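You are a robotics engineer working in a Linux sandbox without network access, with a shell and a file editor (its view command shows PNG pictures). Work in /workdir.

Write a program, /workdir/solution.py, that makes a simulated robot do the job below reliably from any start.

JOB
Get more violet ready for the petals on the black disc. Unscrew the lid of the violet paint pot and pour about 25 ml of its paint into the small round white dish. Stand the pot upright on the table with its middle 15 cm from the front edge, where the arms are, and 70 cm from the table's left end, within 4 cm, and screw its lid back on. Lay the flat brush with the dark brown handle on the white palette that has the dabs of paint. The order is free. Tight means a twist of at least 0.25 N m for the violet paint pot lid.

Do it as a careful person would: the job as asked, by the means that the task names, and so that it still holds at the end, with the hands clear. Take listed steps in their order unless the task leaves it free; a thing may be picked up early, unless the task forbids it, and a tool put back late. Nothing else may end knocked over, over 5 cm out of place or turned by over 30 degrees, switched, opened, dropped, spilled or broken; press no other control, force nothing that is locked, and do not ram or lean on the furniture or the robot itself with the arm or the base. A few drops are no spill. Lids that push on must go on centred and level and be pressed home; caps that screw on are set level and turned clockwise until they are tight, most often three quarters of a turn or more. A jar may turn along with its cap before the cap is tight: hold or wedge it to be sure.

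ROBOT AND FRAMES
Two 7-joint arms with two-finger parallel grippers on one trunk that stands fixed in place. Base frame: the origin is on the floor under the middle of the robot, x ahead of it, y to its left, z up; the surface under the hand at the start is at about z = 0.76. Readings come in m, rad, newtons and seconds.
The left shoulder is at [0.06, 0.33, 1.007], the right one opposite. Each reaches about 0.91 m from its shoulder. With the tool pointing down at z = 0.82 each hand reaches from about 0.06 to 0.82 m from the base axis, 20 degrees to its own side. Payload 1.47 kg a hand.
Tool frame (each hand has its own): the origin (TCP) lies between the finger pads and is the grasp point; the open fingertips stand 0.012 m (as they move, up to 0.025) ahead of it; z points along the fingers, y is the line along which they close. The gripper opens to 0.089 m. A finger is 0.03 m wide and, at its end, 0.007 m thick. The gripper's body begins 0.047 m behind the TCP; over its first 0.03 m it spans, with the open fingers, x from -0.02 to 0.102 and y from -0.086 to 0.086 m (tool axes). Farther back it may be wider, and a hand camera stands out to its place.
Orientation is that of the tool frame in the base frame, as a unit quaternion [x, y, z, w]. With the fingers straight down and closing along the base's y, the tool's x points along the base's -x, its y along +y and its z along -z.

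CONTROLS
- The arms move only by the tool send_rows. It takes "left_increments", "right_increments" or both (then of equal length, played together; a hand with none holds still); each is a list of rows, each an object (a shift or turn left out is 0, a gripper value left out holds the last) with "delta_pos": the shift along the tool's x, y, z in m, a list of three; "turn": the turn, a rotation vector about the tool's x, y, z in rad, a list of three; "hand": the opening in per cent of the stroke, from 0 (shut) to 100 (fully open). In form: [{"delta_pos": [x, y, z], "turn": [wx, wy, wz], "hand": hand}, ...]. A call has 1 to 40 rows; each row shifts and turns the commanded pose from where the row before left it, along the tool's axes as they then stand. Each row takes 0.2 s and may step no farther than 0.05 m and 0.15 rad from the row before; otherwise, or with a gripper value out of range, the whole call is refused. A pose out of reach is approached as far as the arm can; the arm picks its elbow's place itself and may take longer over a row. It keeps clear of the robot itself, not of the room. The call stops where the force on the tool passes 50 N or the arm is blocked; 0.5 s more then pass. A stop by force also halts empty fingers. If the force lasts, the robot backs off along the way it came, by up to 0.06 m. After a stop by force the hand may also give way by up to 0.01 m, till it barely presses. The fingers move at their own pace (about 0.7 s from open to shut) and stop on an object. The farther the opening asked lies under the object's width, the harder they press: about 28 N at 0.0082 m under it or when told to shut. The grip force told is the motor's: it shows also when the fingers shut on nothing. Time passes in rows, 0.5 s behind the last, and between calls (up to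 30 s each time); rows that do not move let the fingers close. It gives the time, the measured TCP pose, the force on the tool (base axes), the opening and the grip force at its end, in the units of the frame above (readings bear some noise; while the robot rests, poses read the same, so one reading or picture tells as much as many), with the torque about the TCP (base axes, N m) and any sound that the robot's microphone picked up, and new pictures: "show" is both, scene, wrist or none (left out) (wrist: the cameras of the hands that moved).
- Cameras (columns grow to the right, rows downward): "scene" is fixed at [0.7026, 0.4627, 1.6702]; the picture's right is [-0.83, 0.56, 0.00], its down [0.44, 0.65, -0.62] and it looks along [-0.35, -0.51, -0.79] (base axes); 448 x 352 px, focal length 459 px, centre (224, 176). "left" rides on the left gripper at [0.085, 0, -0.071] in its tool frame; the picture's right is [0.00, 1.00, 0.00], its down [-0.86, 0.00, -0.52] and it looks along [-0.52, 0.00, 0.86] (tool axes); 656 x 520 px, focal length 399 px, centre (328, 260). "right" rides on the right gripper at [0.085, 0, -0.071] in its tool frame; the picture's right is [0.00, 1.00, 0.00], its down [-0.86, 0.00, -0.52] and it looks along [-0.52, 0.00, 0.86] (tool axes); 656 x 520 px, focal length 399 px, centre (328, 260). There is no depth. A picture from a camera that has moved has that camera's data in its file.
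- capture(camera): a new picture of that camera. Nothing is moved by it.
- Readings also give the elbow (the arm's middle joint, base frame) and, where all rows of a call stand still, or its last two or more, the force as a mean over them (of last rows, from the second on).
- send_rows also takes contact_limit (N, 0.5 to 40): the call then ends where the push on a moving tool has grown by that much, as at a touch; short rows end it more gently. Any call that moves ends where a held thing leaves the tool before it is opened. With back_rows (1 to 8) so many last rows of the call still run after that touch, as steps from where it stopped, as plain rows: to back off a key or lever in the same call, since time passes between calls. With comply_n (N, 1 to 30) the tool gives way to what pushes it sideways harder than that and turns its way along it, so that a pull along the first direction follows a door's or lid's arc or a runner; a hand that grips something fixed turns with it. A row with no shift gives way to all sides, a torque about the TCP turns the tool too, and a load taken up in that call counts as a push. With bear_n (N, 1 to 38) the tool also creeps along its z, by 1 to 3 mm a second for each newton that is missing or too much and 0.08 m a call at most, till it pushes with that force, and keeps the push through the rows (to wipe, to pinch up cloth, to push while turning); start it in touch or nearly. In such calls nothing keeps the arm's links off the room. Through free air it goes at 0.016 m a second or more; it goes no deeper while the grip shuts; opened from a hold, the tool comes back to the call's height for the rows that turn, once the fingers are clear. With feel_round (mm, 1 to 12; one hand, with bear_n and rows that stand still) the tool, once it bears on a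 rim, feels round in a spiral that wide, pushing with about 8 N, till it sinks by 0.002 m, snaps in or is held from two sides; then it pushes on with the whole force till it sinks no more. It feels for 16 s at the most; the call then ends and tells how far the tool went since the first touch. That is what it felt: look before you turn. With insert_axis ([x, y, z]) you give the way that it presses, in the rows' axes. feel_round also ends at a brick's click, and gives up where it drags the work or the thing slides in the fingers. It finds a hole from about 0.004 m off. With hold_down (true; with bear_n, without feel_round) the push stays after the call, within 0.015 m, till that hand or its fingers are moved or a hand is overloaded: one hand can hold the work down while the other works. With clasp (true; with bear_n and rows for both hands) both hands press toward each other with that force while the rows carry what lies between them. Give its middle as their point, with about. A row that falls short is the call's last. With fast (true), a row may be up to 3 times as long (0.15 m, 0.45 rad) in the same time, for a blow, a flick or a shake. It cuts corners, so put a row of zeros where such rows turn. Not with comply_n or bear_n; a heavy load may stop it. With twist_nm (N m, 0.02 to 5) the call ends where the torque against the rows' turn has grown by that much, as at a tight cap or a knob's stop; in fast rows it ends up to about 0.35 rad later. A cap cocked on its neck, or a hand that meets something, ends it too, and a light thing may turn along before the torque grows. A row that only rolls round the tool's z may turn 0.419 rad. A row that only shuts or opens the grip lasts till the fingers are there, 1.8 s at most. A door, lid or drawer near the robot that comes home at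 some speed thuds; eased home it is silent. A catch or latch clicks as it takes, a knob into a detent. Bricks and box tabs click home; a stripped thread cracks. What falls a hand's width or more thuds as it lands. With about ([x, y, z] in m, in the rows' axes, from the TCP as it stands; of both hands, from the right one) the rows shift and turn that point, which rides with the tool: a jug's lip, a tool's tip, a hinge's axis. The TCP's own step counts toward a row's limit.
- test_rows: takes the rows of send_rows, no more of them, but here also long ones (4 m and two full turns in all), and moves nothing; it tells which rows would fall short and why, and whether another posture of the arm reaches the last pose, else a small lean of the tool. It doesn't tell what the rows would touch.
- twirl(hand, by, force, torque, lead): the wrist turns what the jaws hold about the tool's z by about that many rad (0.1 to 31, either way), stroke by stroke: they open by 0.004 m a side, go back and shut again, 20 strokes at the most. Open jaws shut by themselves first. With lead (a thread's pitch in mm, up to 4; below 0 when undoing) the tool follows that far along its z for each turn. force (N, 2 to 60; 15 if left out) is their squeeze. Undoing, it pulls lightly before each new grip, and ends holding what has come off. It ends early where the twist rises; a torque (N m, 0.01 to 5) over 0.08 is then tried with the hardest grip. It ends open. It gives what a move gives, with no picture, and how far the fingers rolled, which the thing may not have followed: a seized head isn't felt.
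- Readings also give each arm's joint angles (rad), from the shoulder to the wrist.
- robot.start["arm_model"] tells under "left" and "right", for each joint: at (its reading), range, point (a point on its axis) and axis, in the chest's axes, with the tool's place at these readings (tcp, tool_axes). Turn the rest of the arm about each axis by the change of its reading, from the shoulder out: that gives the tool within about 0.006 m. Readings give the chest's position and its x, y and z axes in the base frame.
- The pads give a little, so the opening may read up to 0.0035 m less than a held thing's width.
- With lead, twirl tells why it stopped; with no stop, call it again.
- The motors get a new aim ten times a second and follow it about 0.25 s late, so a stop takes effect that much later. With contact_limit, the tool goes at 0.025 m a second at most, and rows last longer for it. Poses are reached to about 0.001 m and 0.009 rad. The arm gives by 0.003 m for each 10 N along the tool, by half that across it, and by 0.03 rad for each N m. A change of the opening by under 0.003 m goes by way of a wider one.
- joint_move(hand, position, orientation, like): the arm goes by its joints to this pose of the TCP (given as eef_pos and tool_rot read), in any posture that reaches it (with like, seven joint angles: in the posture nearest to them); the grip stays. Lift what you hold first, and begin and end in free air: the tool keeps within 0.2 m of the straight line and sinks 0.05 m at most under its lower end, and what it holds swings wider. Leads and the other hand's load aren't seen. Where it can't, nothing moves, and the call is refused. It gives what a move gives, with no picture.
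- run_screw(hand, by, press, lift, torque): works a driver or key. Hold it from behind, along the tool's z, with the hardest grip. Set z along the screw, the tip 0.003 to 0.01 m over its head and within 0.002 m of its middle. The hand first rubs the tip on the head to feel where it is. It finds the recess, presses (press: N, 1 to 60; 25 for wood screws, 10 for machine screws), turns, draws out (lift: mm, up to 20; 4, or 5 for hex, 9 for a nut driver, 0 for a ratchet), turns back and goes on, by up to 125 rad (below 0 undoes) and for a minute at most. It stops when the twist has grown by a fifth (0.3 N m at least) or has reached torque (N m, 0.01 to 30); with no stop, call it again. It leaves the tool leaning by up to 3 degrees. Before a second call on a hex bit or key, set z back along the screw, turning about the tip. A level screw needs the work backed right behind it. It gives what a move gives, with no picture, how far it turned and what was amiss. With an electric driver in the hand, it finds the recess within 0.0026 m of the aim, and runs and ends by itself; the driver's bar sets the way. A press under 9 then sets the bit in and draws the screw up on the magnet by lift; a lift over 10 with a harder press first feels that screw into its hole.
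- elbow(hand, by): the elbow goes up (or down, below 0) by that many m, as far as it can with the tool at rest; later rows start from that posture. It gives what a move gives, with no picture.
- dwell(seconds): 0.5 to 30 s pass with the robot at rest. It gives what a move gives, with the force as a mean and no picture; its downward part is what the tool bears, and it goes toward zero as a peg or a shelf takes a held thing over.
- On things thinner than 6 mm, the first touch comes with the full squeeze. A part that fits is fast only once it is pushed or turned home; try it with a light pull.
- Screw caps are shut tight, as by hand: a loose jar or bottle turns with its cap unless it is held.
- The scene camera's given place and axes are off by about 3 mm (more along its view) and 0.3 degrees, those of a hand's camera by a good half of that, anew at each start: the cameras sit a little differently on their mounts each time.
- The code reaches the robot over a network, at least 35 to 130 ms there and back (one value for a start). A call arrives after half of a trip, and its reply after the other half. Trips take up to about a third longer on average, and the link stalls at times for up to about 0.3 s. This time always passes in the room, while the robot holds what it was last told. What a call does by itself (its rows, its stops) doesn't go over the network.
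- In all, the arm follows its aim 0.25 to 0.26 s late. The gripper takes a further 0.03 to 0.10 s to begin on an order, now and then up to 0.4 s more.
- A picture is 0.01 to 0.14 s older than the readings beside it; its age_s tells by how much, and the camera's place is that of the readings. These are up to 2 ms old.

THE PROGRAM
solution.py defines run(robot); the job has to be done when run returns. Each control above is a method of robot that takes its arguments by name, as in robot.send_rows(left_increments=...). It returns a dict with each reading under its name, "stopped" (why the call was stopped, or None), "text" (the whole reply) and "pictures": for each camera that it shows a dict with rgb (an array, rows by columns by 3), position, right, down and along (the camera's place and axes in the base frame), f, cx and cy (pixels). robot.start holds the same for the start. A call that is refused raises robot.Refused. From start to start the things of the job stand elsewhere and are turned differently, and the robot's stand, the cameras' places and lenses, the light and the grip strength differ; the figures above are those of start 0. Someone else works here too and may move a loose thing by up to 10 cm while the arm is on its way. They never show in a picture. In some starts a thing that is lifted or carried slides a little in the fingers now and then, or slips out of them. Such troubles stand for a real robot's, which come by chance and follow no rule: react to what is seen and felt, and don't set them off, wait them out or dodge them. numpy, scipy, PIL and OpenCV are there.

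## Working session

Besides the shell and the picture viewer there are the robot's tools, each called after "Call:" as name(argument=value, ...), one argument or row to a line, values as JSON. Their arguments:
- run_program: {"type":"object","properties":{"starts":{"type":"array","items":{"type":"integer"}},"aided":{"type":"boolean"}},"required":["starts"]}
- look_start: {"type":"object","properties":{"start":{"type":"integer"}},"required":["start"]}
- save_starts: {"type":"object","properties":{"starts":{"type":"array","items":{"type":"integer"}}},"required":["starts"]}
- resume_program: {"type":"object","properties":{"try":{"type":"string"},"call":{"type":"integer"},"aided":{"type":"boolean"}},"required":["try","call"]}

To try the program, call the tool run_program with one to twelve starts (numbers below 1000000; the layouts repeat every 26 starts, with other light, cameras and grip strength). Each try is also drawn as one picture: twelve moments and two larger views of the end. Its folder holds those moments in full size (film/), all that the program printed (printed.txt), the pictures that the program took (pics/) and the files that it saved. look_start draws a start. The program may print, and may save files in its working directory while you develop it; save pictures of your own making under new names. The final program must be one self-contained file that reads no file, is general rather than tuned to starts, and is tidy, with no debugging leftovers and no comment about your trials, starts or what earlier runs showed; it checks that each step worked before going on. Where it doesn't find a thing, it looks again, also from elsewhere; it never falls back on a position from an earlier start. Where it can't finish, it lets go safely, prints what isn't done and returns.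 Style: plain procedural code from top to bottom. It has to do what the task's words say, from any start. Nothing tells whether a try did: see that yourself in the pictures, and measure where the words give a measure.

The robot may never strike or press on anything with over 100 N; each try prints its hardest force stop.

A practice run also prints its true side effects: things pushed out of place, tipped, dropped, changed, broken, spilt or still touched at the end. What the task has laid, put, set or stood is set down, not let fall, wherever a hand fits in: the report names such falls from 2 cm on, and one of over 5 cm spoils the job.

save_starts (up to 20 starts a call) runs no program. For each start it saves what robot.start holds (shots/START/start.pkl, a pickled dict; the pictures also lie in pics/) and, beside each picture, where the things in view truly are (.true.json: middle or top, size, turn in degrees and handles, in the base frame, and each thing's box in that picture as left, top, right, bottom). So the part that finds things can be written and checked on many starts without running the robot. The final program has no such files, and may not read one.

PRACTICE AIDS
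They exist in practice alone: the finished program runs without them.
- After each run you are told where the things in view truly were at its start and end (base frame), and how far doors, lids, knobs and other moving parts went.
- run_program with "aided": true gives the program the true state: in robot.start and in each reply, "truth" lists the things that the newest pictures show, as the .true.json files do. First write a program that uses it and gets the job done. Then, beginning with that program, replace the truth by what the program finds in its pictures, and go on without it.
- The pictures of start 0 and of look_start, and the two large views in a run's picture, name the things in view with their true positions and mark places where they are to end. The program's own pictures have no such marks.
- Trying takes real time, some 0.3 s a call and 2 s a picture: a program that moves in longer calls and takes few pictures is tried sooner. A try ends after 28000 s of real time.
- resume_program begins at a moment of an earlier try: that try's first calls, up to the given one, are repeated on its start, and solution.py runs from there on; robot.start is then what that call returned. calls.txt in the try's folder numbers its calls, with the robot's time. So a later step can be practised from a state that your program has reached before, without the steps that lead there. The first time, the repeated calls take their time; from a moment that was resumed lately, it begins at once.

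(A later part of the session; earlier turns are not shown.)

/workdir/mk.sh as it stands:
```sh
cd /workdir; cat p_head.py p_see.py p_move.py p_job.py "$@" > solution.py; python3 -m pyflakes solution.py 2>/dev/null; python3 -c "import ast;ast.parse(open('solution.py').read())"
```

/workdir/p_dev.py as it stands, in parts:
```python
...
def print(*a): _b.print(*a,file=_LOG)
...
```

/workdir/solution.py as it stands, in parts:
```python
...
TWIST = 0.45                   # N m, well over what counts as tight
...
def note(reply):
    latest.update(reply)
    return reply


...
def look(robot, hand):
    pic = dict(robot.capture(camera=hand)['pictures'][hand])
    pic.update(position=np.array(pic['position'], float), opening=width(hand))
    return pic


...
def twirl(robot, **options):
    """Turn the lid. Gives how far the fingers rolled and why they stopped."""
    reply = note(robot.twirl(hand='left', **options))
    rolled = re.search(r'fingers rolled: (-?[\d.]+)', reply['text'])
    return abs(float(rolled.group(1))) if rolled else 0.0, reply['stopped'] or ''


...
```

View /workdir/v/a.png

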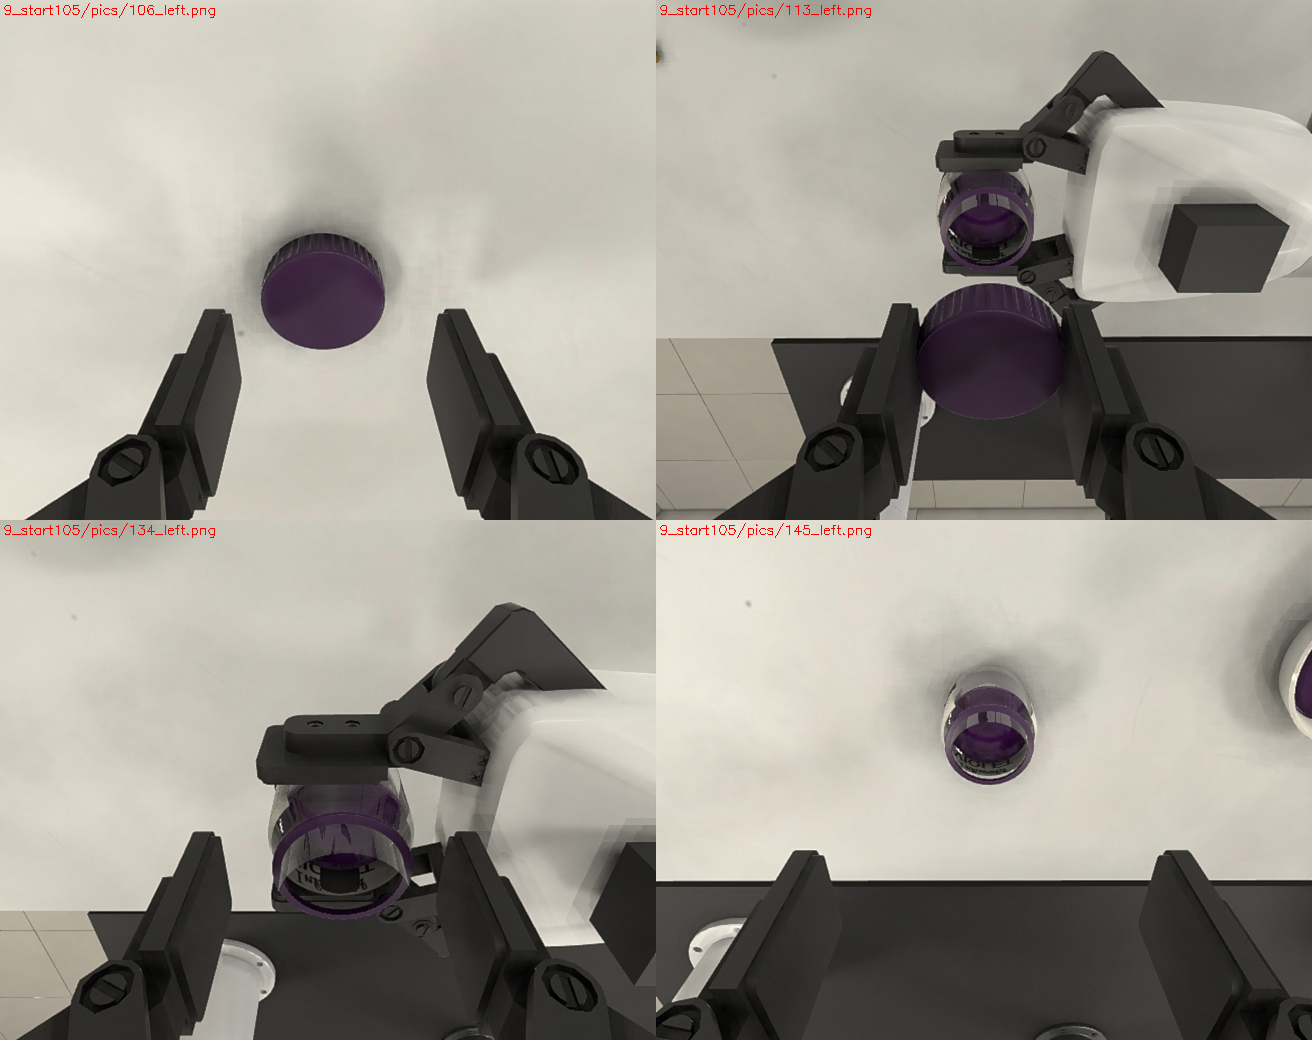

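```bash
cd /workdir; cat p_see.py
```

```text
# ---------------------------------------------------------------- pictures


def camera_axes(pic):
    return np.array([pic['right'], pic['down'], pic['along']], float)


def to_pixels(pic, points):
    """Column and row of base-frame points."""
    q = (np.asarray(points, float) - pic['position']) @ camera_axes(pic).T
    depth = np.maximum(q[..., 2], 1e-6)
    return (pic['cx'] - 0.5 + pic['f'] * q[..., 0] / depth,
            pic['cy'] - 0.5 + pic['f'] * q[..., 1] / depth)


def to_rays(pic, col, row):
    col, row = np.asarray(col, float), np.asarray(row, float)
    rays = np.stack([(col + 0.5 - pic['cx']) / pic['f'], (row + 0.5 - pic['cy']) / pic['f'], np.ones_like(col)], -1)
    return rays @ camera_axes(pic)


def to_level(pic, col, row, z):
    """Where the rays through these pixels meet the level z."""
    rays = to_rays(pic, col, row)
    return pic['position'] + rays * ((z - pic['position'][2]) / rays[..., 2])[..., None]


def clear_of_hand(pic):
    """Mask of the part of a hand camera's picture that the fingers, and a brush in them, leave free."""
    row, col = np.indices(pic['rgb'].shape[:2])
    down, aside = (row - pic['cy']) / pic['f'], np.abs(col - pic['cx']) / pic['f']
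    if pic['opening'] > 0.085:
        free = (down < 0.125) | (aside < 0.30)
    else:
        free = (down < 0.08) | (aside > (pic['opening'] + 0.03) / 0.22 + (down - 0.08))
    if pic['opening'] < 0.015:
        free &= aside > 0.11
    free[:3], free[-3:], free[:, :3], free[:, -3:] = False, False, False, False
    return free


def balanced(pic):
    """The picture in units of the table top's colour."""
    if 'balanced' not in pic:
        rgb = pic['rgb'].astype(np.float32)
        sample = rgb[::4, ::4].reshape(-1, 3)
        light = sample.sum(1)
        low, high = np.percentile(light, [50, 90])
        white = np.median(sample[(light >= low) & (light <= high)], axis=0)
        pic['balanced'] = rgb / np.maximum(white, 1.0).astype(np.float32)
    return pic['balanced']


def top_view(pic, z, centre, half, cell, whole=False):
    """The level z around centre as seen from above (rows along x, columns along y), its seen part and its axes."""
    xs = centre[0] + np.arange(-half[0], half[0] + cell / 2, cell)
    ys = centre[1] + np.arange(-half[1], half[1] + cell / 2, cell)
    grid = np.stack(np.broadcast_arrays(xs[:, None], ys[None, :], z), -1)
    col, row = (np.clip(v, -9, 9999).astype(np.float32) for v in to_pixels(pic, grid))
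    image = balanced(pic)
    pixels_per_cell = cell * pic['f'] / max(pic['position'][2] - z, 0.02)
    if pixels_per_cell > 1.5:
        image = cv2.GaussianBlur(image, (0, 0), 0.4 * pixels_per_cell)
    view = cv2.remap(image, col, row, cv2.INTER_LINEAR, borderMode=cv2.BORDER_REPLICATE)
    free = np.ones(image.shape[:2], bool) if whole else clear_of_hand(pic)
    seen = cv2.remap(free.astype(np.uint8), col, row, cv2.INTER_NEAREST) > 0
    return view, seen, xs, ys


def gaze(pic, z):
    """Middle and half size of the patch of the level z that the picture shows well."""
    reach = max(pic['position'][2] - z, 0.05)
    return to_level(pic, pic['cx'], pic['cy'] - 40, z)[:2], (1.1 * reach, 1.1 * reach)


def slopes(view, blur):
    grey = cv2.GaussianBlur(np.log(view.mean(2) + 0.05), (0, 0), blur)
    return np.gradient(grey)


def violet(colours):
    """How surely each colour is the dark violet of the paint and the lid, from 0 to 1."""
    red, green, blue = np.moveaxis(colours, -1, 0)
    tint = (np.minimum(red + 0.02, blue) - green) / (green + 0.08)
    return np.clip((tint - 0.09) / 0.10, 0, 1) * np.clip((0.52 - green) / 0.08, 0, 1) * (blue > 0.9 * red)


def disc(radius, size=None):
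    size = size or int(np.ceil(radius))
    i, j = np.mgrid[-size:size + 1, -size:size + 1]
    return (np.hypot(i, j) <= radius).astype(np.float32)


def average(image, kernel):
    kernel = (kernel / kernel.sum()).astype(np.float32)
    return cv2.filter2D(image.astype(np.float32), -1, kernel, borderType=cv2.BORDER_CONSTANT)


def heading(angle):
    return np.array([np.cos(angle), np.sin(angle)])


def peak(score):
    return np.unravel_index(np.argmax(score), score.shape)


def spokes(pic, image, centre, radii, angles):
    """Values of the image along level spokes round centre, and the pixels they lie at."""
    out = np.stack([np.cos(angles), np.sin(angles), np.zeros_like(angles)], -1)
    col, row = to_pixels(pic, np.asarray(centre) + out[:, None, :] * radii[None, :, None])
    return map_coordinates(image, [row, col], order=1, mode='nearest'), col, row


# ---------------------------------------------------------------- finding things


def find_edge(pic, axis, outward, start, middle, half_length):
    """The table's edge met first when going outward from start along this axis (0: x, 1: y).

    Gives its place level with middle and its slope, or None.
    """
    cell = 0.002
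    centre, half = [middle, middle], [half_length, half_length]
    centre[axis], half[axis] = start + outward * 0.25, 0.25
    view, seen, xs, ys = top_view(pic, TABLE_Z, centre, half, cell)
    grey = np.log(view.mean(2) + 0.05)
    across, along = (xs, ys) if axis == 0 else (ys, xs)
    if axis == 1:
        grey, seen = grey.T, seen.T
    if outward < 0:
        grey, seen, across = grey[::-1], seen[::-1], across[::-1]
    step = np.abs(gaussian_filter1d(cv2.blur(grey, (5, 1)), 1.0, axis=0, order=1))
    seen = cv2.erode(seen.astype(np.uint8), np.ones((7, 5), np.uint8), borderValue=0) > 0
    crest = seen & (step > 0.009) & (step >= np.roll(step, 1, 0)) & (step >= np.roll(step, -1, 0))
    near = cv2.dilate(crest.astype(np.uint8), np.ones((3, 1), np.uint8)) > 0
    slants = np.tan(np.radians(np.arange(-8, 8.1, 0.25)))
    share = np.zeros((len(slants), len(across)))
    for k, slant in enumerate(slants):
        rows = np.arange(len(across))[:, None] + np.round(outward * slant * (along - middle) / cell).astype(int)
        line = np.clip(rows, 0, len(across) - 1), np.arange(len(along))
        share[k] = near[line].sum(1) / np.maximum(seen[line].sum(1), 0.7 * len(along))
    found = np.nonzero(share.max(0) > 0.72)[0]
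    if not len(found):
        return None
    k, row = peak(share[:, found[0]:found[0] + 4])
    slope, place = slants[k], across[found[0] + row]
    for _ in range(2):
        i, j = np.nonzero(crest & (np.abs(across[:, None] - place - slope * (along - middle)) < 2 * cell))
        slope, place = np.polyfit(along[j] - middle, across[i], 1)
    return float(place), float(slope)


def ring_votes(view, seen, radius, contrast, rising):
    """For each cell, the share of a circle round it (radius in cells) that runs along an edge.

    An edge that is brighter on its outer side counts by the weight rising.
    """
    gx, gy = slopes(view, 0.7)
    size = int(radius) + 3
    i, j = np.mgrid[-size:size + 1, -size:size + 1]
    ring = np.abs(np.hypot(i, j) - radius) < 0.8
    sector = np.round(np.arctan2(j, i) / (np.pi / 8)).astype(int) % 16
    votes = np.zeros(seen.shape, np.float32)
    for k in range(16):
        c, s = np.cos(k * np.pi / 8), np.sin(k * np.pi / 8)
        outward = gx * c + gy * s
        edge = np.clip((np.abs(outward) - 1.5 * np.abs(gy * c - gx * s)) / contrast, 0, 1)
        votes += average(edge * np.where(outward > 0, rising, 1) * seen, ring & (sector == k)) / 16
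    return votes


def fit_circle(pic, centre, radius, band, free_level=False, falling=False):
    """Sharper centre [x, y, z] of a level circle of about this radius, from the edges within band of it."""
    image = cv2.GaussianBlur(np.log(balanced(pic) + 0.05), (0, 0), 0.7)
    angles, radii = np.arange(120) * np.pi / 60, radius + np.linspace(-band, band, 31)
    centre = np.array(centre, float)
    for _ in range(2):
        change = 0
        for channel in range(3):
            values, col, row = spokes(pic, image[..., channel], centre, radii, angles)
            slope = gaussian_filter1d(values, 1.0, axis=1, order=1)
            change = change + (-slope if falling else np.abs(slope))
        at = change.argmax(1)
        good = (at > 0) & (at < len(radii) - 1) & (change.max(1) > 0.25 * np.median(change.max(1)))
        if good.sum() < 40:
            break
        col, row = col[good, at[good]], row[good, at[good]]

        def misfit(v):
            z, r = (v[2], radius) if free_level else (centre[2], v[2])
            return np.linalg.norm(to_level(pic, col, row, z)[:, :2] - v[:2], axis=1) - r

        fit = least_squares(misfit, [*centre[:2], centre[2] if free_level else radius],
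                            loss='cauchy', f_scale=3e-4, x_scale=1e-3).x
        centre = fit if free_level else np.array([*fit[:2], centre[2]])
    return centre


def find_dish(pic, around=None):
    """Middle of the dish, by its round rim and pale inside: (score, [x, y]) or None."""
    cell = 0.0015
    centre, half = gaze(pic, DISH_RIM_Z) if around is None else (around, (0.19, 0.19))
    view, seen, xs, ys = top_view(pic, DISH_RIM_Z, centre, half, cell)
    radius = DISH_RADIUS / cell
    pale = (view.min(2) > 0.45) & (view.max(2) - view.min(2) < 0.13)
    votes = ring_votes(view, seen, radius, 0.02, 0.4) * (average(pale | (violet(view) > 0.3), disc(radius)) > 0.85)
    i, j = peak(votes)
    if votes[i, j] < 0.52:
        return None
    return float(votes[i, j]), fit_circle(pic, [xs[i], ys[j], DISH_RIM_Z], DISH_RADIUS, 0.0025, falling=True)[:2]


def find_lid_top(pic, guess, reach, rises=(0.0,)):
    """Middle [x, y, z] of the lid's top within reach of guess, at one of these heights over it, or None."""
    cell, best = 0.0006, None
    for rise in rises:
        z = guess[2] + rise
        view, seen, xs, ys = top_view(pic, z, guess, [reach + LID_RADIUS + 0.003] * 2, cell, whole=True)
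        red, green, blue = np.moveaxis(view, -1, 0)
        tinted = (np.minimum(red, blue) > green - 0.01) & (red + blue > 2.06 * green) & (green < 0.7)
        rough = np.hypot(*slopes(view, 1.0)) > 0.06
        face = disc(0.88 * LID_RADIUS / cell)
        votes = ring_votes(view, seen, LID_RADIUS / cell, 0.04, 1.0) - 2 * average(rough, face)
        votes *= (average(tinted, face) > 0.5) & (np.hypot(xs[:, None] - guess[0], ys[None, :] - guess[1]) <= reach)
        i, j = peak(votes)
        if best is None or votes[i, j] > best[0]:
            best = votes[i, j], [xs[i], ys[j], z]
    if best[0] < 0.5:
        return None
    return fit_circle(pic, best[1], LID_RADIUS, 0.0012, free_level=len(rises) > 1)


def find_collar(pic, guess):
    """Middle [x, y, z] of the violet ring round the foot of the open pot's neck, near guess, or None."""
    cell, best = 0.0005, None
    outer, inner = LID_RADIUS / cell, NECK_RADIUS / cell
    ring = disc(outer - 0.5) - disc(inner + 0.5, int(np.ceil(outer - 0.5)))
    for z in guess[2] + np.arange(-0.012, 0.009, 0.002):
        view, seen, xs, ys = top_view(pic, z, guess, [LID_RADIUS + 0.018] * 2, cell, whole=True)
        votes = sum(ring_votes(view, seen, radius, 0.04, 1.0) for radius in (outer, inner)) / 2
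        votes *= average(violet(view), ring)
        i, j = peak(votes)
        if best is None or votes[i, j] > best[0]:
            best = votes[i, j], [xs[i], ys[j], z]
    return fit_circle(pic, best[1], LID_RADIUS, 0.0009) if best[0] > 0.33 else None


def find_violet(pic, z, dish=None):
    """Rough middle of the lid at the level z, as a violet disc outside the dish: (score, [x, y]) or None."""
    cell = 0.0015
    view, seen, xs, ys = top_view(pic, z, *gaze(pic, z), cell)
    mask = violet(view) * seen
    radius = LID_RADIUS / cell
    inside = average(mask, disc(0.9 * radius))
    outside = average(mask, disc(1.6 * radius) - disc(1.15 * radius, int(np.ceil(1.6 * radius))))
    score = inside - outside
    if dish:
        puddle = to_level(pic, *to_pixels(pic, [*dish[1], PUDDLE_Z]), z)
        score[np.hypot(xs[:, None] - puddle[0], ys[None, :] - puddle[1]) < 0.025] = 0
    i, j = peak(score)
    if inside[i, j] < 0.85 or score[i, j] < 0.6:
        return None
    return float(score[i, j]), np.array([xs[i], ys[j]])


def find_lying_pot(pic):
    """The pot on its side, by its violet lid, shoulder and foot: (score, middle, unit vector to its lid) or None."""
    cell, z = 0.0015, TABLE_Z + 1.3 * POT_RADIUS
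    view, seen, xs, ys = top_view(pic, z, *gaze(pic, z), cell)
    mask = np.maximum(violet(view), view[..., 1] < 0.12) * seen
    size = int(0.06 / cell)
    i, j = np.mgrid[-size:size + 1, -size:size + 1] * cell
    # Zones of the pot: from and to along it, from and to out from its axis, and their weights.
    zones = [(0.024, 0.036, 0, 0.020, 0.35), (0.006, 0.022, 0, 0.015, 0.35), (-0.032, -0.026, 0, 0.020, 0.3),
             (0.018, 0.023, 0.019, 0.024, -0.1), (-0.036, 0.036, 0.026, 0.033, -0.6),
             (0.039, 0.046, 0, 0.022, -0.3), (-0.044, -0.037, 0, 0.022, -0.3)]
    best = None
    for angle in np.radians(np.arange(0, 360, 4)):
        u, v = i * np.cos(angle) + j * np.sin(angle), np.abs(j * np.cos(angle) - i * np.sin(angle))
        areas = [((u >= a) & (u <= b) & (v >= c) & (v <= d), weight) for a, b, c, d, weight in zones]
        score = cv2.filter2D(mask.astype(np.float32), -1, sum(area * weight / area.sum() for area, weight in areas))
        at = peak(score)
        if best is None or score[at] > best[0]:
            best = float(score[at]), np.array([xs[at[0]], ys[at[1]]]), heading(angle)
    return best if best[0] > 0.69 else None


def is_hollow(pic, middle):
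    """Whether the lid here shows its shadowed inside rather than its even top."""
    view, _, xs, ys = top_view(pic, TOP_Z['lid'], middle, (LID_RADIUS, LID_RADIUS), 0.0006, whole=True)
    grey = cv2.GaussianBlur(np.log(view.mean(2) + 0.02), (0, 0), 1.0)
    inside = np.hypot(xs[:, None] - middle[0], ys[None, :] - middle[1]) < 0.77 * LID_RADIUS
    return np.ptp(np.percentile(grey[inside], [5, 90])) > 0.45


def find_palette(pic, around=None):
    """The pale rectangle with dabs of paint in it, or None.

    Gives (score, middle [x, y], unit vector along it, unit vector across it away from the dabs).
    """
    cell = 0.003
    centre, half = gaze(pic, PALETTE_RIM_Z) if around is None else (around, (0.3, 0.3))
    view, seen, xs, ys = top_view(pic, PALETTE_RIM_Z, centre, half, cell)
    gx, gy = slopes(view, 0.7)
    length, width = PALETTE_SIZE[0] / 2 / cell, PALETTE_SIZE[1] / 2 / cell
    size = int(np.hypot(length, width)) + 2
    i, j = np.mgrid[-size:size + 1, -size:size + 1]
    painted = (view.max(2) - view.min(2) > 0.2) & seen
    best = None
    for angle in np.radians(np.arange(0, 180, 2.5)):
        c, s = np.cos(angle), np.sin(angle)
        u, v = np.abs(i * c + j * s), np.abs(j * c - i * s)
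        along, across = np.abs(gx * c + gy * s), np.abs(gy * c - gx * s)
        ends = (np.abs(u - length) < 0.8) & (v < width - 3)
        sides = (np.abs(v - width) < 0.8) & (u < length - 3)
        score = (average(np.clip((along - 2 * across) / 0.03, 0, 1) * seen, ends)
                 + average(np.clip((across - 2 * along) / 0.03, 0, 1) * seen, sides)) / 2
        dabs = average(painted, (u < length - 5) & (v < width - 5))
        score *= (dabs > 0.005) & (dabs < 0.15)
        at = peak(score)
        if best is None or score[at] > best[0]:
            best = float(score[at]), np.array([xs[at[0]], ys[at[1]]]), angle
    score, middle, angle = best
    if score < 0.58:
        return None
    along, across = heading(angle), heading(angle + np.pi / 2)
    i, j = np.nonzero(painted)
    dabs = np.stack([xs[i], ys[j]], -1) - middle
    dabs = dabs[(np.abs(dabs @ along) < (length - 5) * cell) & (np.abs(dabs @ across) < (width - 5) * cell)]
    return score, middle, along, across if np.sum(dabs @ across) < 0 else -across


def brown(colours):
    """How surely each colour is the dark brown of the brush's handle, from 0 to 1."""
    red, green, blue = np.moveaxis(colours, -1, 0)
    warm = (red - blue) / (red + 0.05)
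    hue = (green - blue) / np.maximum(red - blue, 1e-3)
    return (np.clip((warm - 0.08) / 0.08, 0, 1) * np.clip((0.68 - red) / 0.08, 0, 1)
            * np.clip((0.62 - warm) / 0.10, 0, 1) * (hue > -0.05) * (hue < 0.62))


def find_brush(pic, around=None):
    """The long thin dark brown handle: (score, middle of the brush [x, y], unit vector to its head) or None."""
    cell = 0.0015
    centre, half = gaze(pic, BRUSH_Z) if around is None else (around, (0.21, 0.21))
    view, seen, xs, ys = top_view(pic, BRUSH_Z, centre, half, cell, whole=True)
    mask = brown(view) * seen
    warm = (view[..., 0] > 1.2 * view[..., 2] + 0.02) & seen
    size = int(0.05 / cell)
    i, j = np.mgrid[-size:size + 1, -size:size + 1]
    best = None
    for angle in np.radians(np.arange(0, 180, 4)):
        c, s = np.cos(angle), np.sin(angle)
        u, v = np.abs(i * c + j * s) * cell, np.abs(j * c - i * s) * cell
        core, flanks = (u < 0.045) & (v < 0.0025), (u < 0.045) & (v > 0.007) & (v < 0.012)
        score = average(mask, core) - 2 * average(warm, flanks)
        at = peak(score)
        if best is None or score[at] > best[0]:
            best = float(score[at]), np.array([xs[at[0]], ys[at[1]]]), angle
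    score, middle, angle = best
    if score < 0.55:
        return None
    i, j = np.nonzero(mask > 0.4)
    points = np.stack([xs[i], ys[j]], -1)
    for _ in range(3):
        along, across = heading(angle), heading(angle + np.pi / 2)
        u, v = (points - middle) @ along, (points - middle) @ across
        on = np.nonzero(np.abs(v) < 0.006)[0]
        on = on[np.argsort(u[on])]
        pieces = np.split(on, np.nonzero(np.diff(u[on]) > 0.012)[0] + 1)
        on = max(pieces, key=lambda piece: np.sum(np.abs(u[piece]) < 0.045))
        slope, offset = np.polyfit(u[on], v[on], 1)
        halfway = np.mean(np.percentile(u[on], [0.5, 99.5]))
        middle = middle + halfway * along + (offset + slope * halfway) * across
        angle += np.arctan(slope)
    i, j = np.nonzero(warm & (view[..., 0] > 1.35 * view[..., 1]))
    points = np.stack([xs[i], ys[j]], -1) - middle
    u, v = points @ heading(angle), points @ heading(angle + np.pi / 2)
    bristles = np.sign(u[(np.abs(np.abs(u) - 0.102) < 0.02) & (np.abs(v) < 0.008)]).sum()
    head = heading(angle) * (-1 if bristles < 0 else 1)
    return score, middle + head * (0.016 if abs(bristles) > 8 else 0.0), head


def paint_in_dish(pic, dish):
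    """Millilitres of paint in the dish, and whether read from a settled level rather than a puddle's spread."""
    green = cv2.GaussianBlur(balanced(pic)[..., 1], (0, 0), 0.5)
    away = np.arctan2(*(dish - pic['position'][:2])[::-1])
    angles, radii = away + np.radians(np.arange(-95, 96, 2.5)), np.linspace(0.024, 0.044, 101)
    values, col, row = spokes(pic, green, [*dish, DISH_RIM_Z - FULL_DEPTH], radii, angles)
    wall = np.percentile(values[:, 65:80], 60)
    edge = []
    for value, c, r in zip(values - (wall + 0.15) / 2, col, row):
        rises = [k for k in np.nonzero((value[:-11] < 0) & (value[1:-10] >= 0))[0] if (value[k + 1:k + 11] > 0).all()]
        if rises:
            k = rises[-1] + value[rises[-1]] / (value[rises[-1]] - value[rises[-1] + 1])
            edge.append([np.interp(k, np.arange(len(c)), c), np.interp(k, np.arange(len(r)), r)])
    if len(edge) > 30:
        col, row = np.transpose(edge)

        def misfit(v):
            reach = np.linalg.norm(to_level(pic, col, row, DISH_RIM_Z - v[0])[:, :2] - dish, axis=1)
            return reach - v[1]

        fit = least_squares(misfit, [FULL_DEPTH, FULL_RADIUS], loss='cauchy', f_scale=2e-4, x_scale=1e-3)
        depth, radius = fit.x
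        too_wide = radius - FULL_RADIUS + WALL_FLARE * (depth - FULL_DEPTH)
        if np.median(np.abs(fit.fun)) < 3e-4 and abs(too_wide) < 0.0015:
            # The wall flares, so the pool's width tells its level too.
            return PAINT_ML + (FULL_DEPTH - depth + 0.65 * too_wide) * np.pi * radius ** 2 * 1e6, True
    cell = 0.0005
    view, _, xs, ys = top_view(pic, PUDDLE_Z, dish, (0.04, 0.04), cell)
    dark = (view[..., 1] < 0.42) & (np.hypot(xs[:, None] - dish[0], ys[None, :] - dish[1]) < 0.033)
    return dark.sum() * cell ** 2 * PUDDLE_THICKNESS * 1e6, False
```

```bash
cd /workdir; cp solution.py old/final_029.py; cp p_exp.py old/p_exp_moved.py; cat > p_exp.py <<'EOF'


def run(robot):
    note(robot.start)
    print(robot.start['text'])
    look(robot, 'left'); look(robot, 'right')
    r = note(robot.send_rows(left_increments=[{}, {}, {}], bear_n=8, feel_round=6))
    print(r['text'])
    look(robot, 'left'); look(robot, 'right')
    r = note(robot.twirl(hand='left', by=12, force=30, torque=TWIST, lead=3))
    print(r['text'])
    look(robot, 'left'); look(robot, 'right')
EOF
sh mk.sh p_exp.py; cat runs/029_start105/pics/113_left.json; cat runs/029_start105/pics/050_left.json
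```

```text
{"position": [0.5048, 0.1982, 1.1098], "right": [-0.0028, -1.0, 0.0019], "down": [-0.8552, 0.0034, 0.5184], "along": [-0.5184, -0.0002, -0.8552], "f": 398.8, "cx": 328.0, "cy": 260.0, "age_s": 0.098}{"position": [0.5047, 0.1971, 1.0371], "right": [-0.0012, -1.0, -0.0048], "down": [-0.8548, -0.0015, 0.5189], "along": [-0.5189, 0.0047, -0.8548], "f": 398.8, "cx": 328.0, "cy": 260.0, "age_s": 0.122}
```

Call:
resume_program(
  try="029_start105",
  call=93,
)

```text
start 105: the program ran to its end; ended at 292 s after 8 calls; force stops 0; side effects: violet pot is still touched; picture: runs/030_start105/film.png
truly, at the start (base frame, m): violet paint pot middle [0.42, 0.2, 0.795], turned -90.0 degrees; mixing dish middle [0.366, -0.1, 0.774], turned -100.0 degrees; craft table top [0.588, 0.0, 0.76], turned -90.0 degrees; brown flat brush middle [0.69, -0.042, 0.765], turned 121.0 degrees; paint palette middle [0.594, -0.197, 0.765], turned -89.0 degrees; violet paint pot lid middle [0.42, 0.2, 0.827], turned -90.0 degrees; turntable plate middle [0.6, 0.33, 0.801], turned to -0.0 degrees (shut 0.0, open 360.0); painting turntable middle [0.6, 0.33, 0.776], turned -90.0 degrees; yellow wide brush middle [0.56, 0.459, 0.765], turned 3.0 degrees; brown flat brush bristles middle [0.645, 0.032, 0.766], turned to 0.2 degrees (shut 0.0, open 65.0); bouquet disc middle [0.69, 0.135, 0.761], turned -90.0 degrees; half-painted disc middle [0.646, -0.019, 0.761], turned 12.0 degrees
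truly, at the end (base frame, m): violet paint pot middle [0.42, 0.199, 0.921], turned -106.0 degrees; mixing dish middle [0.366, -0.1, 0.774], turned -100.0 degrees; craft table top [0.588, 0.0, 0.76], turned -90.0 degrees; brown flat brush middle [0.595, -0.21, 0.766], turned 0.0 degrees; paint palette middle [0.594, -0.197, 0.765], turned -89.0 degrees; violet paint pot lid middle [0.42, 0.198, 0.953], turned -52.0 degrees; turntable plate middle [0.6, 0.33, 0.801], turned to -0.0 degrees (shut 0.0, open 360.0); painting turntable middle [0.6, 0.33, 0.776], turned -90.0 degrees; bouquet disc middle [0.69, 0.135, 0.761], turned -90.0 degrees; yellow wide brush middle [0.56, 0.459, 0.765], turned 3.0 degrees; half-painted disc middle [0.648, -0.018, 0.761], turned 12.0 degrees; stirring stick middle [0.77, 0.335, 0.761], turned -82.0 degrees; old silver disc middle [0.54, 0.58, 0.761], turned -78.0 degrees; red liner brush middle [0.8, 0.068, 0.763], turned 86.0 degrees
truly, parts that move: turntable plate turns from 0 (shut) to 360 (open) degrees: -0 at the start, -0 to -0 on the way, -0 at the end; brown flat brush bristles turns from 0 (shut) to 65 (open) degrees: 0.2 at the start, 0.2 to 0.2 on the way, 0.2 at the end; yellow wide brush bristles turns from 0 (shut) to 65 (open) degrees: 0.3 at the start, 0.3 to 0.3 on the way, 0.3 at the end
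nger_force: 28.1
left_joint angles: [0.443, -0.291, -0.087, 2.271, -0.031, 1.159, 0.368]
left_elbow: [0.0295, 0.3519, 1.3037]
right_eef_pos: [0.42, 0.1996, 0.9156]
right_tool_rot: [-0.498, 0.499, 0.501, 0.502]
right_wrist_force: [-1.0, 0.6, -0.8]
right_mean force: [-0.13, -0.08, -1.01]
right_torque: [-0.04, 0.01, 0.03]
right_gripper_width: 0.0487
right_finger_force: 25.5
right_joint angles: [2.744, -1.841, -1.494, 2.08, 0.958, -0.208, 0.403]
right_elbow: [0.3427, -0.3922, 0.9312]
left joints allow a turn about the tool's z of: [4.363, -2.793]
chest position: [0.0001, -0.0, 1.007]
chest axes: [[1.0, 0.0, 0.0], [0.0, 1.0, 0.0], [0.0, 0.0, 1.0]]
t: 264.2
left_eef_pos: [0.4223, 0.1987, 0.9775]
left_tool_rot: [1.0, 0.017, 0.005, 0.0]
left_wrist_force: [0.6, -0.2, 7.7]
left_mean force: [-0.04, -0.04, 7.54]
left_torque: [0.1, 0.11, 0.05]
left_gripper_width: 0.043
left_finger_force: 27.4
left_joint angles: [0.426, -0.297, -0.068, 2.316, -0.026, 1.114, 0.407]
left_elbow: [0.0262, 0.3496, 1.3038]
right_eef_pos: [0.4201, 0.1997, 0.9132]
right_tool_rot: [-0.501, 0.502, 0.499, 0.499]
right_wrist_force: [-0.6, 1.6, -9.5]
right_mean force: [0.1, 0.03, -8.32]
right_torque: [-0.09, -0.13, 0.03]
right_gripper_width: 0.0487
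right_finger_force: 26.1
right_joint angles: [2.747, -1.838, -1.494, 2.079, 0.958, -0.216, 0.405]
right_elbow: [0.3426, -0.3936, 0.9336]
left joints allow a turn about the tool's z of: [4.363, -2.793]
the left tool went since the first touch: [-0.004, -0.0002, 0.0005]
chest position: [0.0001, -0.0, 1.007]
chest axes: [[1.0, 0.0, 0.0], [0.0, 1.0, 0.0], [0.0, 0.0, 1.0]]
t: 291.7
left_eef_pos: [0.4204, 0.199, 0.971]
left_tool_rot: [0.916, -0.402, 0.006, 0.005]
left_wrist_force: [0.5, 0.6, 0.0]
left_mean force: [-0.21, -0.3, -0.15]
left_torque: [0.03, -0.05, 0.01]
left_gripper_width: 0.0645
left_finger_force: 0.0
left_joint angles: [0.426, -0.298, -0.077, 2.337, -0.012, 1.093, -0.469]
left_elbow: [0.0303, 0.3485, 1.3057]
right_eef_pos: [0.4199, 0.1994, 0.9157]
right_tool_rot: [-0.499, 0.501, 0.501, 0.5]
right_wrist_force: [0.7, 0.0, -0.6]
right_mean force: [0.22, 0.19, -0.75]
right_torque: [0.01, -0.01, 0.0]
right_gripper_width: 0.0479
right_finger_force: 23.8
right_joint angles: [2.745, -1.84, -1.492, 2.08, 0.96, -0.211, 0.405]
right_elbow: [0.3426, -0.3936, 0.9336]
chest position: [0.0001, -0.0, 1.007]
chest axes: [[1.0, 0.0, 0.0], [0.0, 1.0, 0.0], [0.0, 0.0, 1.0]]
fingers rolled: 4.52
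strokes: 4
stopped: the twist at the wrist rose to the torque asked for
```

```bash
cd /workdir; head -c 700 runs/030_start105/printed.txt; ls runs/030_start105/pics | grep png; cat > p_exp.py <<'EOF'


def run(robot):
    note(robot.start)
    print(robot.start['text'])
    look(robot, 'left'); look(robot, 'right')
    r = note(robot.twirl(hand='left', by=-12, force=40, lead=-3))
    print(r['text'])
    look(robot, 'left'); look(robot, 'right')
EOF
sh mk.sh p_exp.py; grep -h "seat_lid" runs/0{21,28,18}*/log.txt | grep -v "follow" | cut -c1-220 | head -90
```

```text
t: 246.0
left_eef_pos: [0.4252, 0.1989, 0.9909]
left_tool_rot: [1.0, -0.001, 0.002, -0.001]
left_wrist_force: [-0.5, 0.0, -0.5]
left_mean force: [-0.02, 0.13, -0.07]
left_torque: [0.02, 0.02, 0.0]
left_gripper_width: 0.043
left_finger_force: 28.1
left_joint angles: [0.443, -0.291, -0.087, 2.271, -0.031, 1.159, 0.368]
left_elbow: [0.0295, 0.3519, 1.3037]
right_eef_pos: [0.42, 0.1996, 0.9156]
right_tool_rot: [-0.498, 0.499, 0.501, 0.502]
right_wrist_force: [-1.0, 0.6, -0.8]
right_mean force: [-0.13, -0.08, -1.01]
right_torque: [-0.04, 0.01, 0.03]
right_gripper_width: 0.0487
right_finger_force: 25.5
right_joint angles: [2.744, -1.841, -1.494, 2.08, 0.958, -0.208, 0.403]
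right_elbow: [0.3427, -0117_left.png
118_right.png
121_left.png
122_right.png
125_left.png
126_right.png
#123 [319|992] seat_lid<shut_pot L[0.4353, 0.1482, 0.9882] az-180 q4 2.09 q7 1.22 w0.0432 F0
#124 [332|1016] seat_lid<shut_pot L[0.4333, 0.1495, 0.972] az180 q4 2.14 q7 1.20 w0.0432 F3 !! the left tool went since the first touch: [-0.0015, 0.0022, -0.005] stopped in row 3 (left hand): it sank and bears again, or
#94 [248|852] seat_lid<shut_pot L[0.4257, 0.2487, 0.9884] az-180 q4 2.31 q7 0.00 w0.0436 F1
#95 [255|865] seat_lid<shut_pot L[0.425, 0.2497, 0.9717] az180 q4 2.35 q7 -0.01 w0.0436 F3 !! the left tool went since the first touch: [-0.0011, 0.0012, -0.0045] stopped in row 3 (left hand): it sank and bears again, or
#93 [249|926] seat_lid<shut_pot L[0.427, 0.251, 0.99] az-180 q4 2.31 q7 0.29 w0.0435 F1
#94 [261|955] seat_lid<shut_pot L[0.4254, 0.2515, 0.9737] az178 q4 2.36 q7 0.25 w0.0435 F2 !! the left tool went since the first touch: [-0.0018, 0.0012, -0.0043] stopped in row 3 (left hand): it sank and bears again, or
#93 [241|913] seat_lid<shut_pot L[0.4733, 0.1541, 0.9897] az180 q4 2.06 q7 0.40 w0.0431 F1
#94 [248|928] seat_lid<shut_pot L[0.4721, 0.1538, 0.9737] az180 q4 2.09 q7 0.41 w0.0431 F2 !! the left tool went since the first touch: [-0.0015, 0.0002, -0.0046] stopped in row 3 (left hand): it sank and bears again, or
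#101 [262|902] seat_lid<shut_pot L[0.4716, 0.184, 0.989] az180 q4 2.11 q7 0.34 w0.0433 F1
#102 [280|940] seat_lid<shut_pot L[0.4681, 0.1846, 0.9729] az178 q4 2.16 q7 0.29 w0.0433 F2 !! the left tool went since the first touch: [-0.0044, 0.0013, -0.0048] stopped in row 3 (left hand): it sank and bears again, o
#93 [243|845] seat_lid<shut_pot L[0.4712, 0.1974, 0.9887] az-180 q4 2.13 q7 0.36 w0.0436 F1
#94 [261|873] seat_lid<shut_pot L[0.4699, 0.1951, 0.9735] az180 q4 2.17 q7 0.37 w0.0436 F9 !! the left tool went since the first touch: [-0.0016, -0.0015, 0.001]
#103 [264|893] seat_lid<shut_pot L[0.4251, 0.2507, 0.9864] az-180 q4 2.33 q7 0.27 w0.0432 F1
#104 [271|911] seat_lid<shut_pot L[0.4242, 0.2501, 0.9677] az180 q4 2.36 q7 0.27 w0.0432 F2 !! the left tool went since the first touch: [-0.0015, -0.0006, -0.0041] stopped in row 3 (left hand): it sank and bears again, 
#93 [244|890] seat_lid<shut_pot L[0.4197, 0.1544, 0.9891] az-180 q4 2.23 q7 0.43 w0.0435 F1
#94 [250|906] seat_lid<shut_pot L[0.4189, 0.1531, 0.9749] az-180 q4 2.26 q7 0.44 w0.0435 F2 !! the left tool went since the first touch: [-0.0008, -0.001, -0.005] stopped in row 3 (left hand): it sank and bears again, or
#93 [252|891] seat_lid<shut_pot L[0.4211, 0.2479, 0.9841] az-180 q4 2.34 q7 0.35 w0.0434 F1
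#94 [255|901] seat_lid<shut_pot L[0.421, 0.2481, 0.9684] az-180 q4 2.36 q7 0.34 w0.0434 F2 !! the left tool went since the first touch: [-0.0008, 0.0008, -0.005] stopped in row 3 (left hand): it sank and bears again, or 
#93 [246|828] seat_lid<shut_pot L[0.4745, 0.1482, 0.9859] az-180 q4 2.06 q7 0.44 w0.0432 F1
#94 [264|858] seat_lid<shut_pot L[0.4769, 0.1452, 0.9729] az-180 q4 2.08 q7 0.44 w0.0432 F10 !! the left tool went since the first touch: [0.0013, -0.0017, 0.002]
#94 [246|919] seat_lid<shut_pot L[0.4234, 0.2022, 0.9896] az-180 q4 2.27 q7 0.15 w0.0431 F1
#95 [264|967] seat_lid<shut_pot L[0.4156, 0.2035, 0.9744] az179 q4 2.34 q7 0.13 w0.0431 F11 !! the left tool went since the first touch: [-0.0089, 0.002, 0.0015]
#93 [244|862] seat_lid<shut_pot L[0.4702, 0.1507, 0.9896] az-180 q4 2.07 q7 0.42 w0.0436 F1
#94 [262|898] seat_lid<shut_pot L[0.4703, 0.1492, 0.9724] az-180 q4 2.10 q7 0.43 w0.0436 F8 !! the left tool went since the first touch: [-0.0004, -0.0007, 0.0007]
#110 [281|662] seat_lid<shut_pot L[0.4251, 0.147, 0.9824] az-180 q4 2.22 q7 0.51 w0.0436 F1
#111 [299|691] seat_lid<shut_pot L[0.4206, 0.1477, 0.9671] az-180 q4 2.28 q7 0.52 w0.0436 F10 !! the left tool went since the first touch: [-0.0046, 0.0017, 0.0007]
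#110 [284|724] seat_lid<shut_pot L[0.4238, 0.1993, 0.9882] az180 q4 2.28 q7 0.39 w0.0433 F1
#111 [292|750] seat_lid<shut_pot L[0.4218, 0.2006, 0.9697] az179 q4 2.32 q7 0.36 w0.0433 F3 !! the left tool went since the first touch: [-0.0029, 0.0019, -0.0058] stopped in row 3 (left hand): it sank and bears again, o
#122 [312|837] seat_lid<shut_pot L[0.4177, 0.1481, 0.9901] az-180 q4 2.22 q7 0.49 w0.0432 F1
#123 [324|864] seat_lid<shut_pot L[0.4159, 0.1496, 0.9715] az179 q4 2.27 q7 0.46 w0.0432 F2 !! the left tool went since the first touch: [-0.0024, 0.0022, -0.0059] stopped in row 3 (left hand): it sank and bears again, o
#113 [284|711] seat_lid<shut_pot L[0.4231, 0.1499, 0.9867] az-180 q4 2.23 q7 0.50 w0.0436 F1
#114 [291|723] seat_lid<shut_pot L[0.4226, 0.1485, 0.972] az180 q4 2.26 q7 0.49 w0.0436 F3 !! the left tool went since the first touch: [-0.0013, -0.0004, -0.0055] stopped in row 3 (left hand): it sank and bears again, o
#112 [277|697] seat_lid<shut_pot L[0.4273, 0.1999, 0.9906] az-180 q4 2.20 q7 1.02 w0.0431 F0
#113 [285|711] seat_lid<shut_pot L[0.4271, 0.1998, 0.9735] az180 q4 2.23 q7 1.01 w0.0431 F2 !! the left tool went since the first touch: [-0.0004, 0.0007, -0.0048] stopped in row 3 (left hand): it sank and bears again, o
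#114 [286|737] seat_lid<shut_pot L[0.4244, 0.1521, 0.9837] az180 q4 2.23 q7 0.41 w0.043 F0
#115 [304|775] seat_lid<shut_pot L[0.4228, 0.1514, 0.9663] az179 q4 2.27 q7 0.41 w0.043 F8 !! the left tool went since the first touch: [-0.0016, 0.0003, 0.0007]
#93 [248|1226] seat_lid<shut_pot L[0.4208, 0.1522, 0.9885] az-180 q4 2.22 q7 0.47 w0.0439 F1
#94 [265|1256] seat_lid<shut_pot L[0.4207, 0.1559, 0.9735] az179 q4 2.26 q7 0.43 w0.0439 F12 !! the left tool went since the first touch: [-0.0005, 0.0043, -0.0044]
#93 [240|1186] seat_lid<shut_pot L[0.4735, 0.1488, 0.9888] az-180 q4 2.06 q7 0.44 w0.0436 F0
#94 [258|1217] seat_lid<shut_pot L[0.4719, 0.1473, 0.9734] az-180 q4 2.11 q7 0.44 w0.0436 F9 !! the left tool went since the first touch: [-0.0026, -0.001, 0.0012]
#93 [254|1257] seat_lid<shut_pot L[0.4256, 0.2007, 0.9886] az-180 q4 2.27 q7 0.37 w0.0435 F0
#94 [268|1286] seat_lid<shut_pot L[0.4234, 0.2017, 0.9732] az-179 q4 2.32 q7 0.37 w0.0435 F2 !! the left tool went since the first touch: [-0.0027, 0.0015, -0.005] stopped in row 3 (left hand): it sank and bears again, o
#93 [251|1275] seat_lid<shut_pot L[0.4182, 0.249, 0.9897] az-180 q4 2.33 q7 0.33 w0.0437 F1
#94 [264|1308] seat_lid<shut_pot L[0.416, 0.2493, 0.9735] az180 q4 2.36 q7 0.32 w0.0437 F2 !! the left tool went since the first touch: [-0.0028, 0.0012, -0.0051] stopped in row 3 (left hand): it sank and bears again, or
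#94 [249|1226] seat_lid<shut_pot L[0.421, 0.2516, 0.9891] az-180 q4 2.32 q7 -0.01 w0.0436 F0
#95 [268|1258] seat_lid<shut_pot L[0.417, 0.2524, 0.9729] az179 q4 2.37 q7 -0.03 w0.0436 F2 !! the left tool went since the first touch: [-0.0043, 0.0012, -0.0046] stopped in row 3 (left hand): it sank and bears again, o
#93 [248|1242] seat_lid<shut_pot L[0.4222, 0.2027, 0.9797] az-180 q4 2.31 q7 0.39 w0.0431 F1
#94 [262|1269] seat_lid<shut_pot L[0.4227, 0.2055, 0.9579] az180 q4 2.35 q7 0.37 w0.0431 F1 !! the left tool went since the first touch: [0.0001, 0.0027, -0.0063] stopped in row 3 (left hand): it sank and bears again, or
#93 [249|1260] seat_lid<shut_pot L[0.4224, 0.1506, 0.9862] az-180 q4 2.23 q7 0.32 w0.0427 F0
#94 [254|1272] seat_lid<shut_pot L[0.4216, 0.1494, 0.9719] az180 q4 2.26 q7 0.33 w0.0427 F2 !! the left tool went since the first touch: [-0.0017, -0.0002, -0.005] stopped in row 3 (left hand): it sank and bears again, o
#94 [246|1225] seat_lid<shut_pot L[0.4273, 0.199, 0.9822] az-180 q4 2.28 q7 0.15 w0.0428 F1
#95 [263|1256] seat_lid<shut_pot L[0.4324, 0.1968, 0.9694] az179 q4 2.28 q7 0.15 w0.0428 F9 !! the left tool went since the first touch: [0.0047, -0.0017, -0.0032]
#93 [265|1311] seat_lid<shut_pot L[0.477, 0.1989, 0.9909] az-180 q4 2.11 q7 0.33 w0.0435 F1
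#94 [278|1340] seat_lid<shut_pot L[0.4749, 0.2018, 0.9743] az-178 q4 2.16 q7 0.34 w0.0435 F3 !! the left tool went since the first touch: [-0.0022, 0.0032, -0.0051] stopped in row 3 (left hand): it sank and bears again, 
#93 [245|1221] seat_lid<shut_pot L[0.4206, 0.1977, 0.9842] az-180 q4 2.30 q7 0.40 w0.0434 F1
#94 [258|1247] seat_lid<shut_pot L[0.418, 0.1991, 0.9669] az178 q4 2.34 q7 0.35 w0.0434 F2 !! the left tool went since the first touch: [-0.0029, 0.0018, -0.0049] stopped in row 3 (left hand): it sank and bears again, or
#93 [252|1236] seat_lid<shut_pot L[0.4789, 0.1997, 0.9873] az-180 q4 2.10 q7 0.38 w0.0437 F0
#94 [270|1276] seat_lid<shut_pot L[0.4775, 0.1986, 0.972] az-179 q4 2.15 q7 0.39 w0.0437 F9 !! the left tool went since the first touch: [-0.0019, -0.0004, 0.0013]
```

Call:
resume_program(
  try="029_start105",
  call=95,
)

```text
start 105: the program ran to its end; ended at 314 s after 5 calls; force stops 0; side effects: violet pot is still touched; picture: runs/031_start105/film.png
truly, at the start (base frame, m): violet paint pot middle [0.42, 0.2, 0.795], turned -90.0 degrees; mixing dish middle [0.366, -0.1, 0.774], turned -100.0 degrees; craft table top [0.588, 0.0, 0.76], turned -90.0 degrees; brown flat brush middle [0.69, -0.042, 0.765], turned 121.0 degrees; paint palette middle [0.594, -0.197, 0.765], turned -89.0 degrees; violet paint pot lid middle [0.42, 0.2, 0.827], turned -90.0 degrees; turntable plate middle [0.6, 0.33, 0.801], turned to -0.0 degrees (shut 0.0, open 360.0); painting turntable middle [0.6, 0.33, 0.776], turned -90.0 degrees; yellow wide brush middle [0.56, 0.459, 0.765], turned 3.0 degrees; brown flat brush bristles middle [0.645, 0.032, 0.766], turned to 0.2 degrees (shut 0.0, open 65.0); bouquet disc middle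 [0.69, 0.135, 0.761], turned -90.0 degrees; half-painted disc middle [0.646, -0.019, 0.761], turned 12.0 degrees
truly, at the end (base frame, m): violet paint pot middle [0.42, 0.199, 0.92], turned -99.0 degrees; mixing dish middle [0.366, -0.1, 0.774], turned -100.0 degrees; craft table top [0.588, 0.0, 0.76], turned -90.0 degrees; brown flat brush middle [0.595, -0.21, 0.766], turned 0.0 degrees; paint palette middle [0.594, -0.197, 0.765], turned -89.0 degrees; turntable plate middle [0.6, 0.33, 0.801], turned to -0.0 degrees (shut 0.0, open 360.0); painting turntable middle [0.6, 0.33, 0.776], turned -90.0 degrees; violet paint pot lid middle [0.638, 0.073, 0.767], turned 115.0 degrees; bouquet disc middle [0.691, 0.135, 0.761], turned -90.0 degrees; yellow wide brush middle [0.56, 0.459, 0.765], turned 3.0 degrees; half-painted disc middle [0.648, -0.018, 0.761], turned 12.0 degrees; stirring stick middle [0.77, 0.335, 0.761], turned -82.0 degrees; old silver disc middle [0.54, 0.58, 0.761], turned -78.0 degrees; red liner brush middle [0.802, 0.068, 0.763], turned 88.0 degrees
truly, parts that move: turntable plate turns from 0 (shut) to 360 (open) degrees: -0 at the start, -0 to -0 on the way, -0 at the end; brown flat brush bristles turns from 0 (shut) to 65 (open) degrees: 0.2 at the start, 0.2 to 0.2 on the way, 0.2 at the end
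t: 296.1
left_eef_pos: [0.4219, 0.1988, 0.9798]
left_tool_rot: [0.999, -0.053, 0.006, -0.002]
left_wrist_force: [-0.8, -0.2, 0.7]
left_mean force: [-0.3, -0.23, 1.73]
left_torque: [0.01, 0.01, -0.01]
left_gripper_width: 0.0
left_finger_force: 22.3
left_joint angles: [0.298, -0.3, 0.049, 2.313, 0.007, 1.117, 0.236]
left_elbow: [0.0225, 0.3409, 1.3027]
right_eef_pos: [0.42, 0.1995, 0.9155]
right_tool_rot: [-0.498, 0.5, 0.501, 0.501]
right_wrist_force: [-0.7, 0.8, -1.9]
right_mean force: [0.17, 0.28, -2.65]
right_torque: [-0.05, 0.04, 0.04]
right_gripper_width: 0.0487
right_finger_force: 25.4
right_joint angles: [2.744, -1.84, -1.492, 2.08, 0.96, -0.211, 0.405]
right_elbow: [0.3427, -0.3912, 0.9312]
chest position: [0.0001, -0.0, 1.007]
chest axes: [[1.0, 0.0, 0.0], [0.0, 1.0, 0.0], [0.0, 0.0, 1.0]]
heard: thud
fingers rolled: 6.458
strokes: 3
stopped: the grip shut on nothing
t: 313.6
left_eef_pos: [0.4225, 0.1986, 0.9805]
left_tool_rot: [1.0, 0.013, 0.005, -0.002]
left_wrist_force: [0.9, 2.0, 1.6]
left_mean force: [0.23, 0.69, 1.57]
left_torque: [0.07, 0.02, 0.03]
left_gripper_width: 0.0126
left_finger_force: 0.4
left_joint angles: [0.278, -0.298, 0.068, 2.307, 0.014, 1.122, 0.361]
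left_elbow: [0.0266, 0.3368, 1.3021]
right_eef_pos: [0.4199, 0.1993, 0.9152]
right_tool_rot: [-0.499, 0.5, 0.501, 0.501]
right_wrist_force: [-0.5, -0.2, -3.6]
right_mean force: [-0.06, -0.68, -2.17]
right_torque: [0.02, -0.01, 0.05]
right_gripper_width: 0.0487
right_finger_force: 25.3
right_joint angles: [2.744, -1.841, -1.494, 2.082, 0.958, -0.211, 0.403]
right_elbow: [0.3454, -0.3908, 0.9326]
chest position: [0.0001, -0.0, 1.007]
chest axes: [[1.0, 0.0, 0.0], [0.0, 1.0, 0.0], [0.0, 0.0, 1.0]]
fingers rolled: -0.035
strokes: 2
stopped: it turns too hard, or the strokes slip, at about 0.01 N m
```

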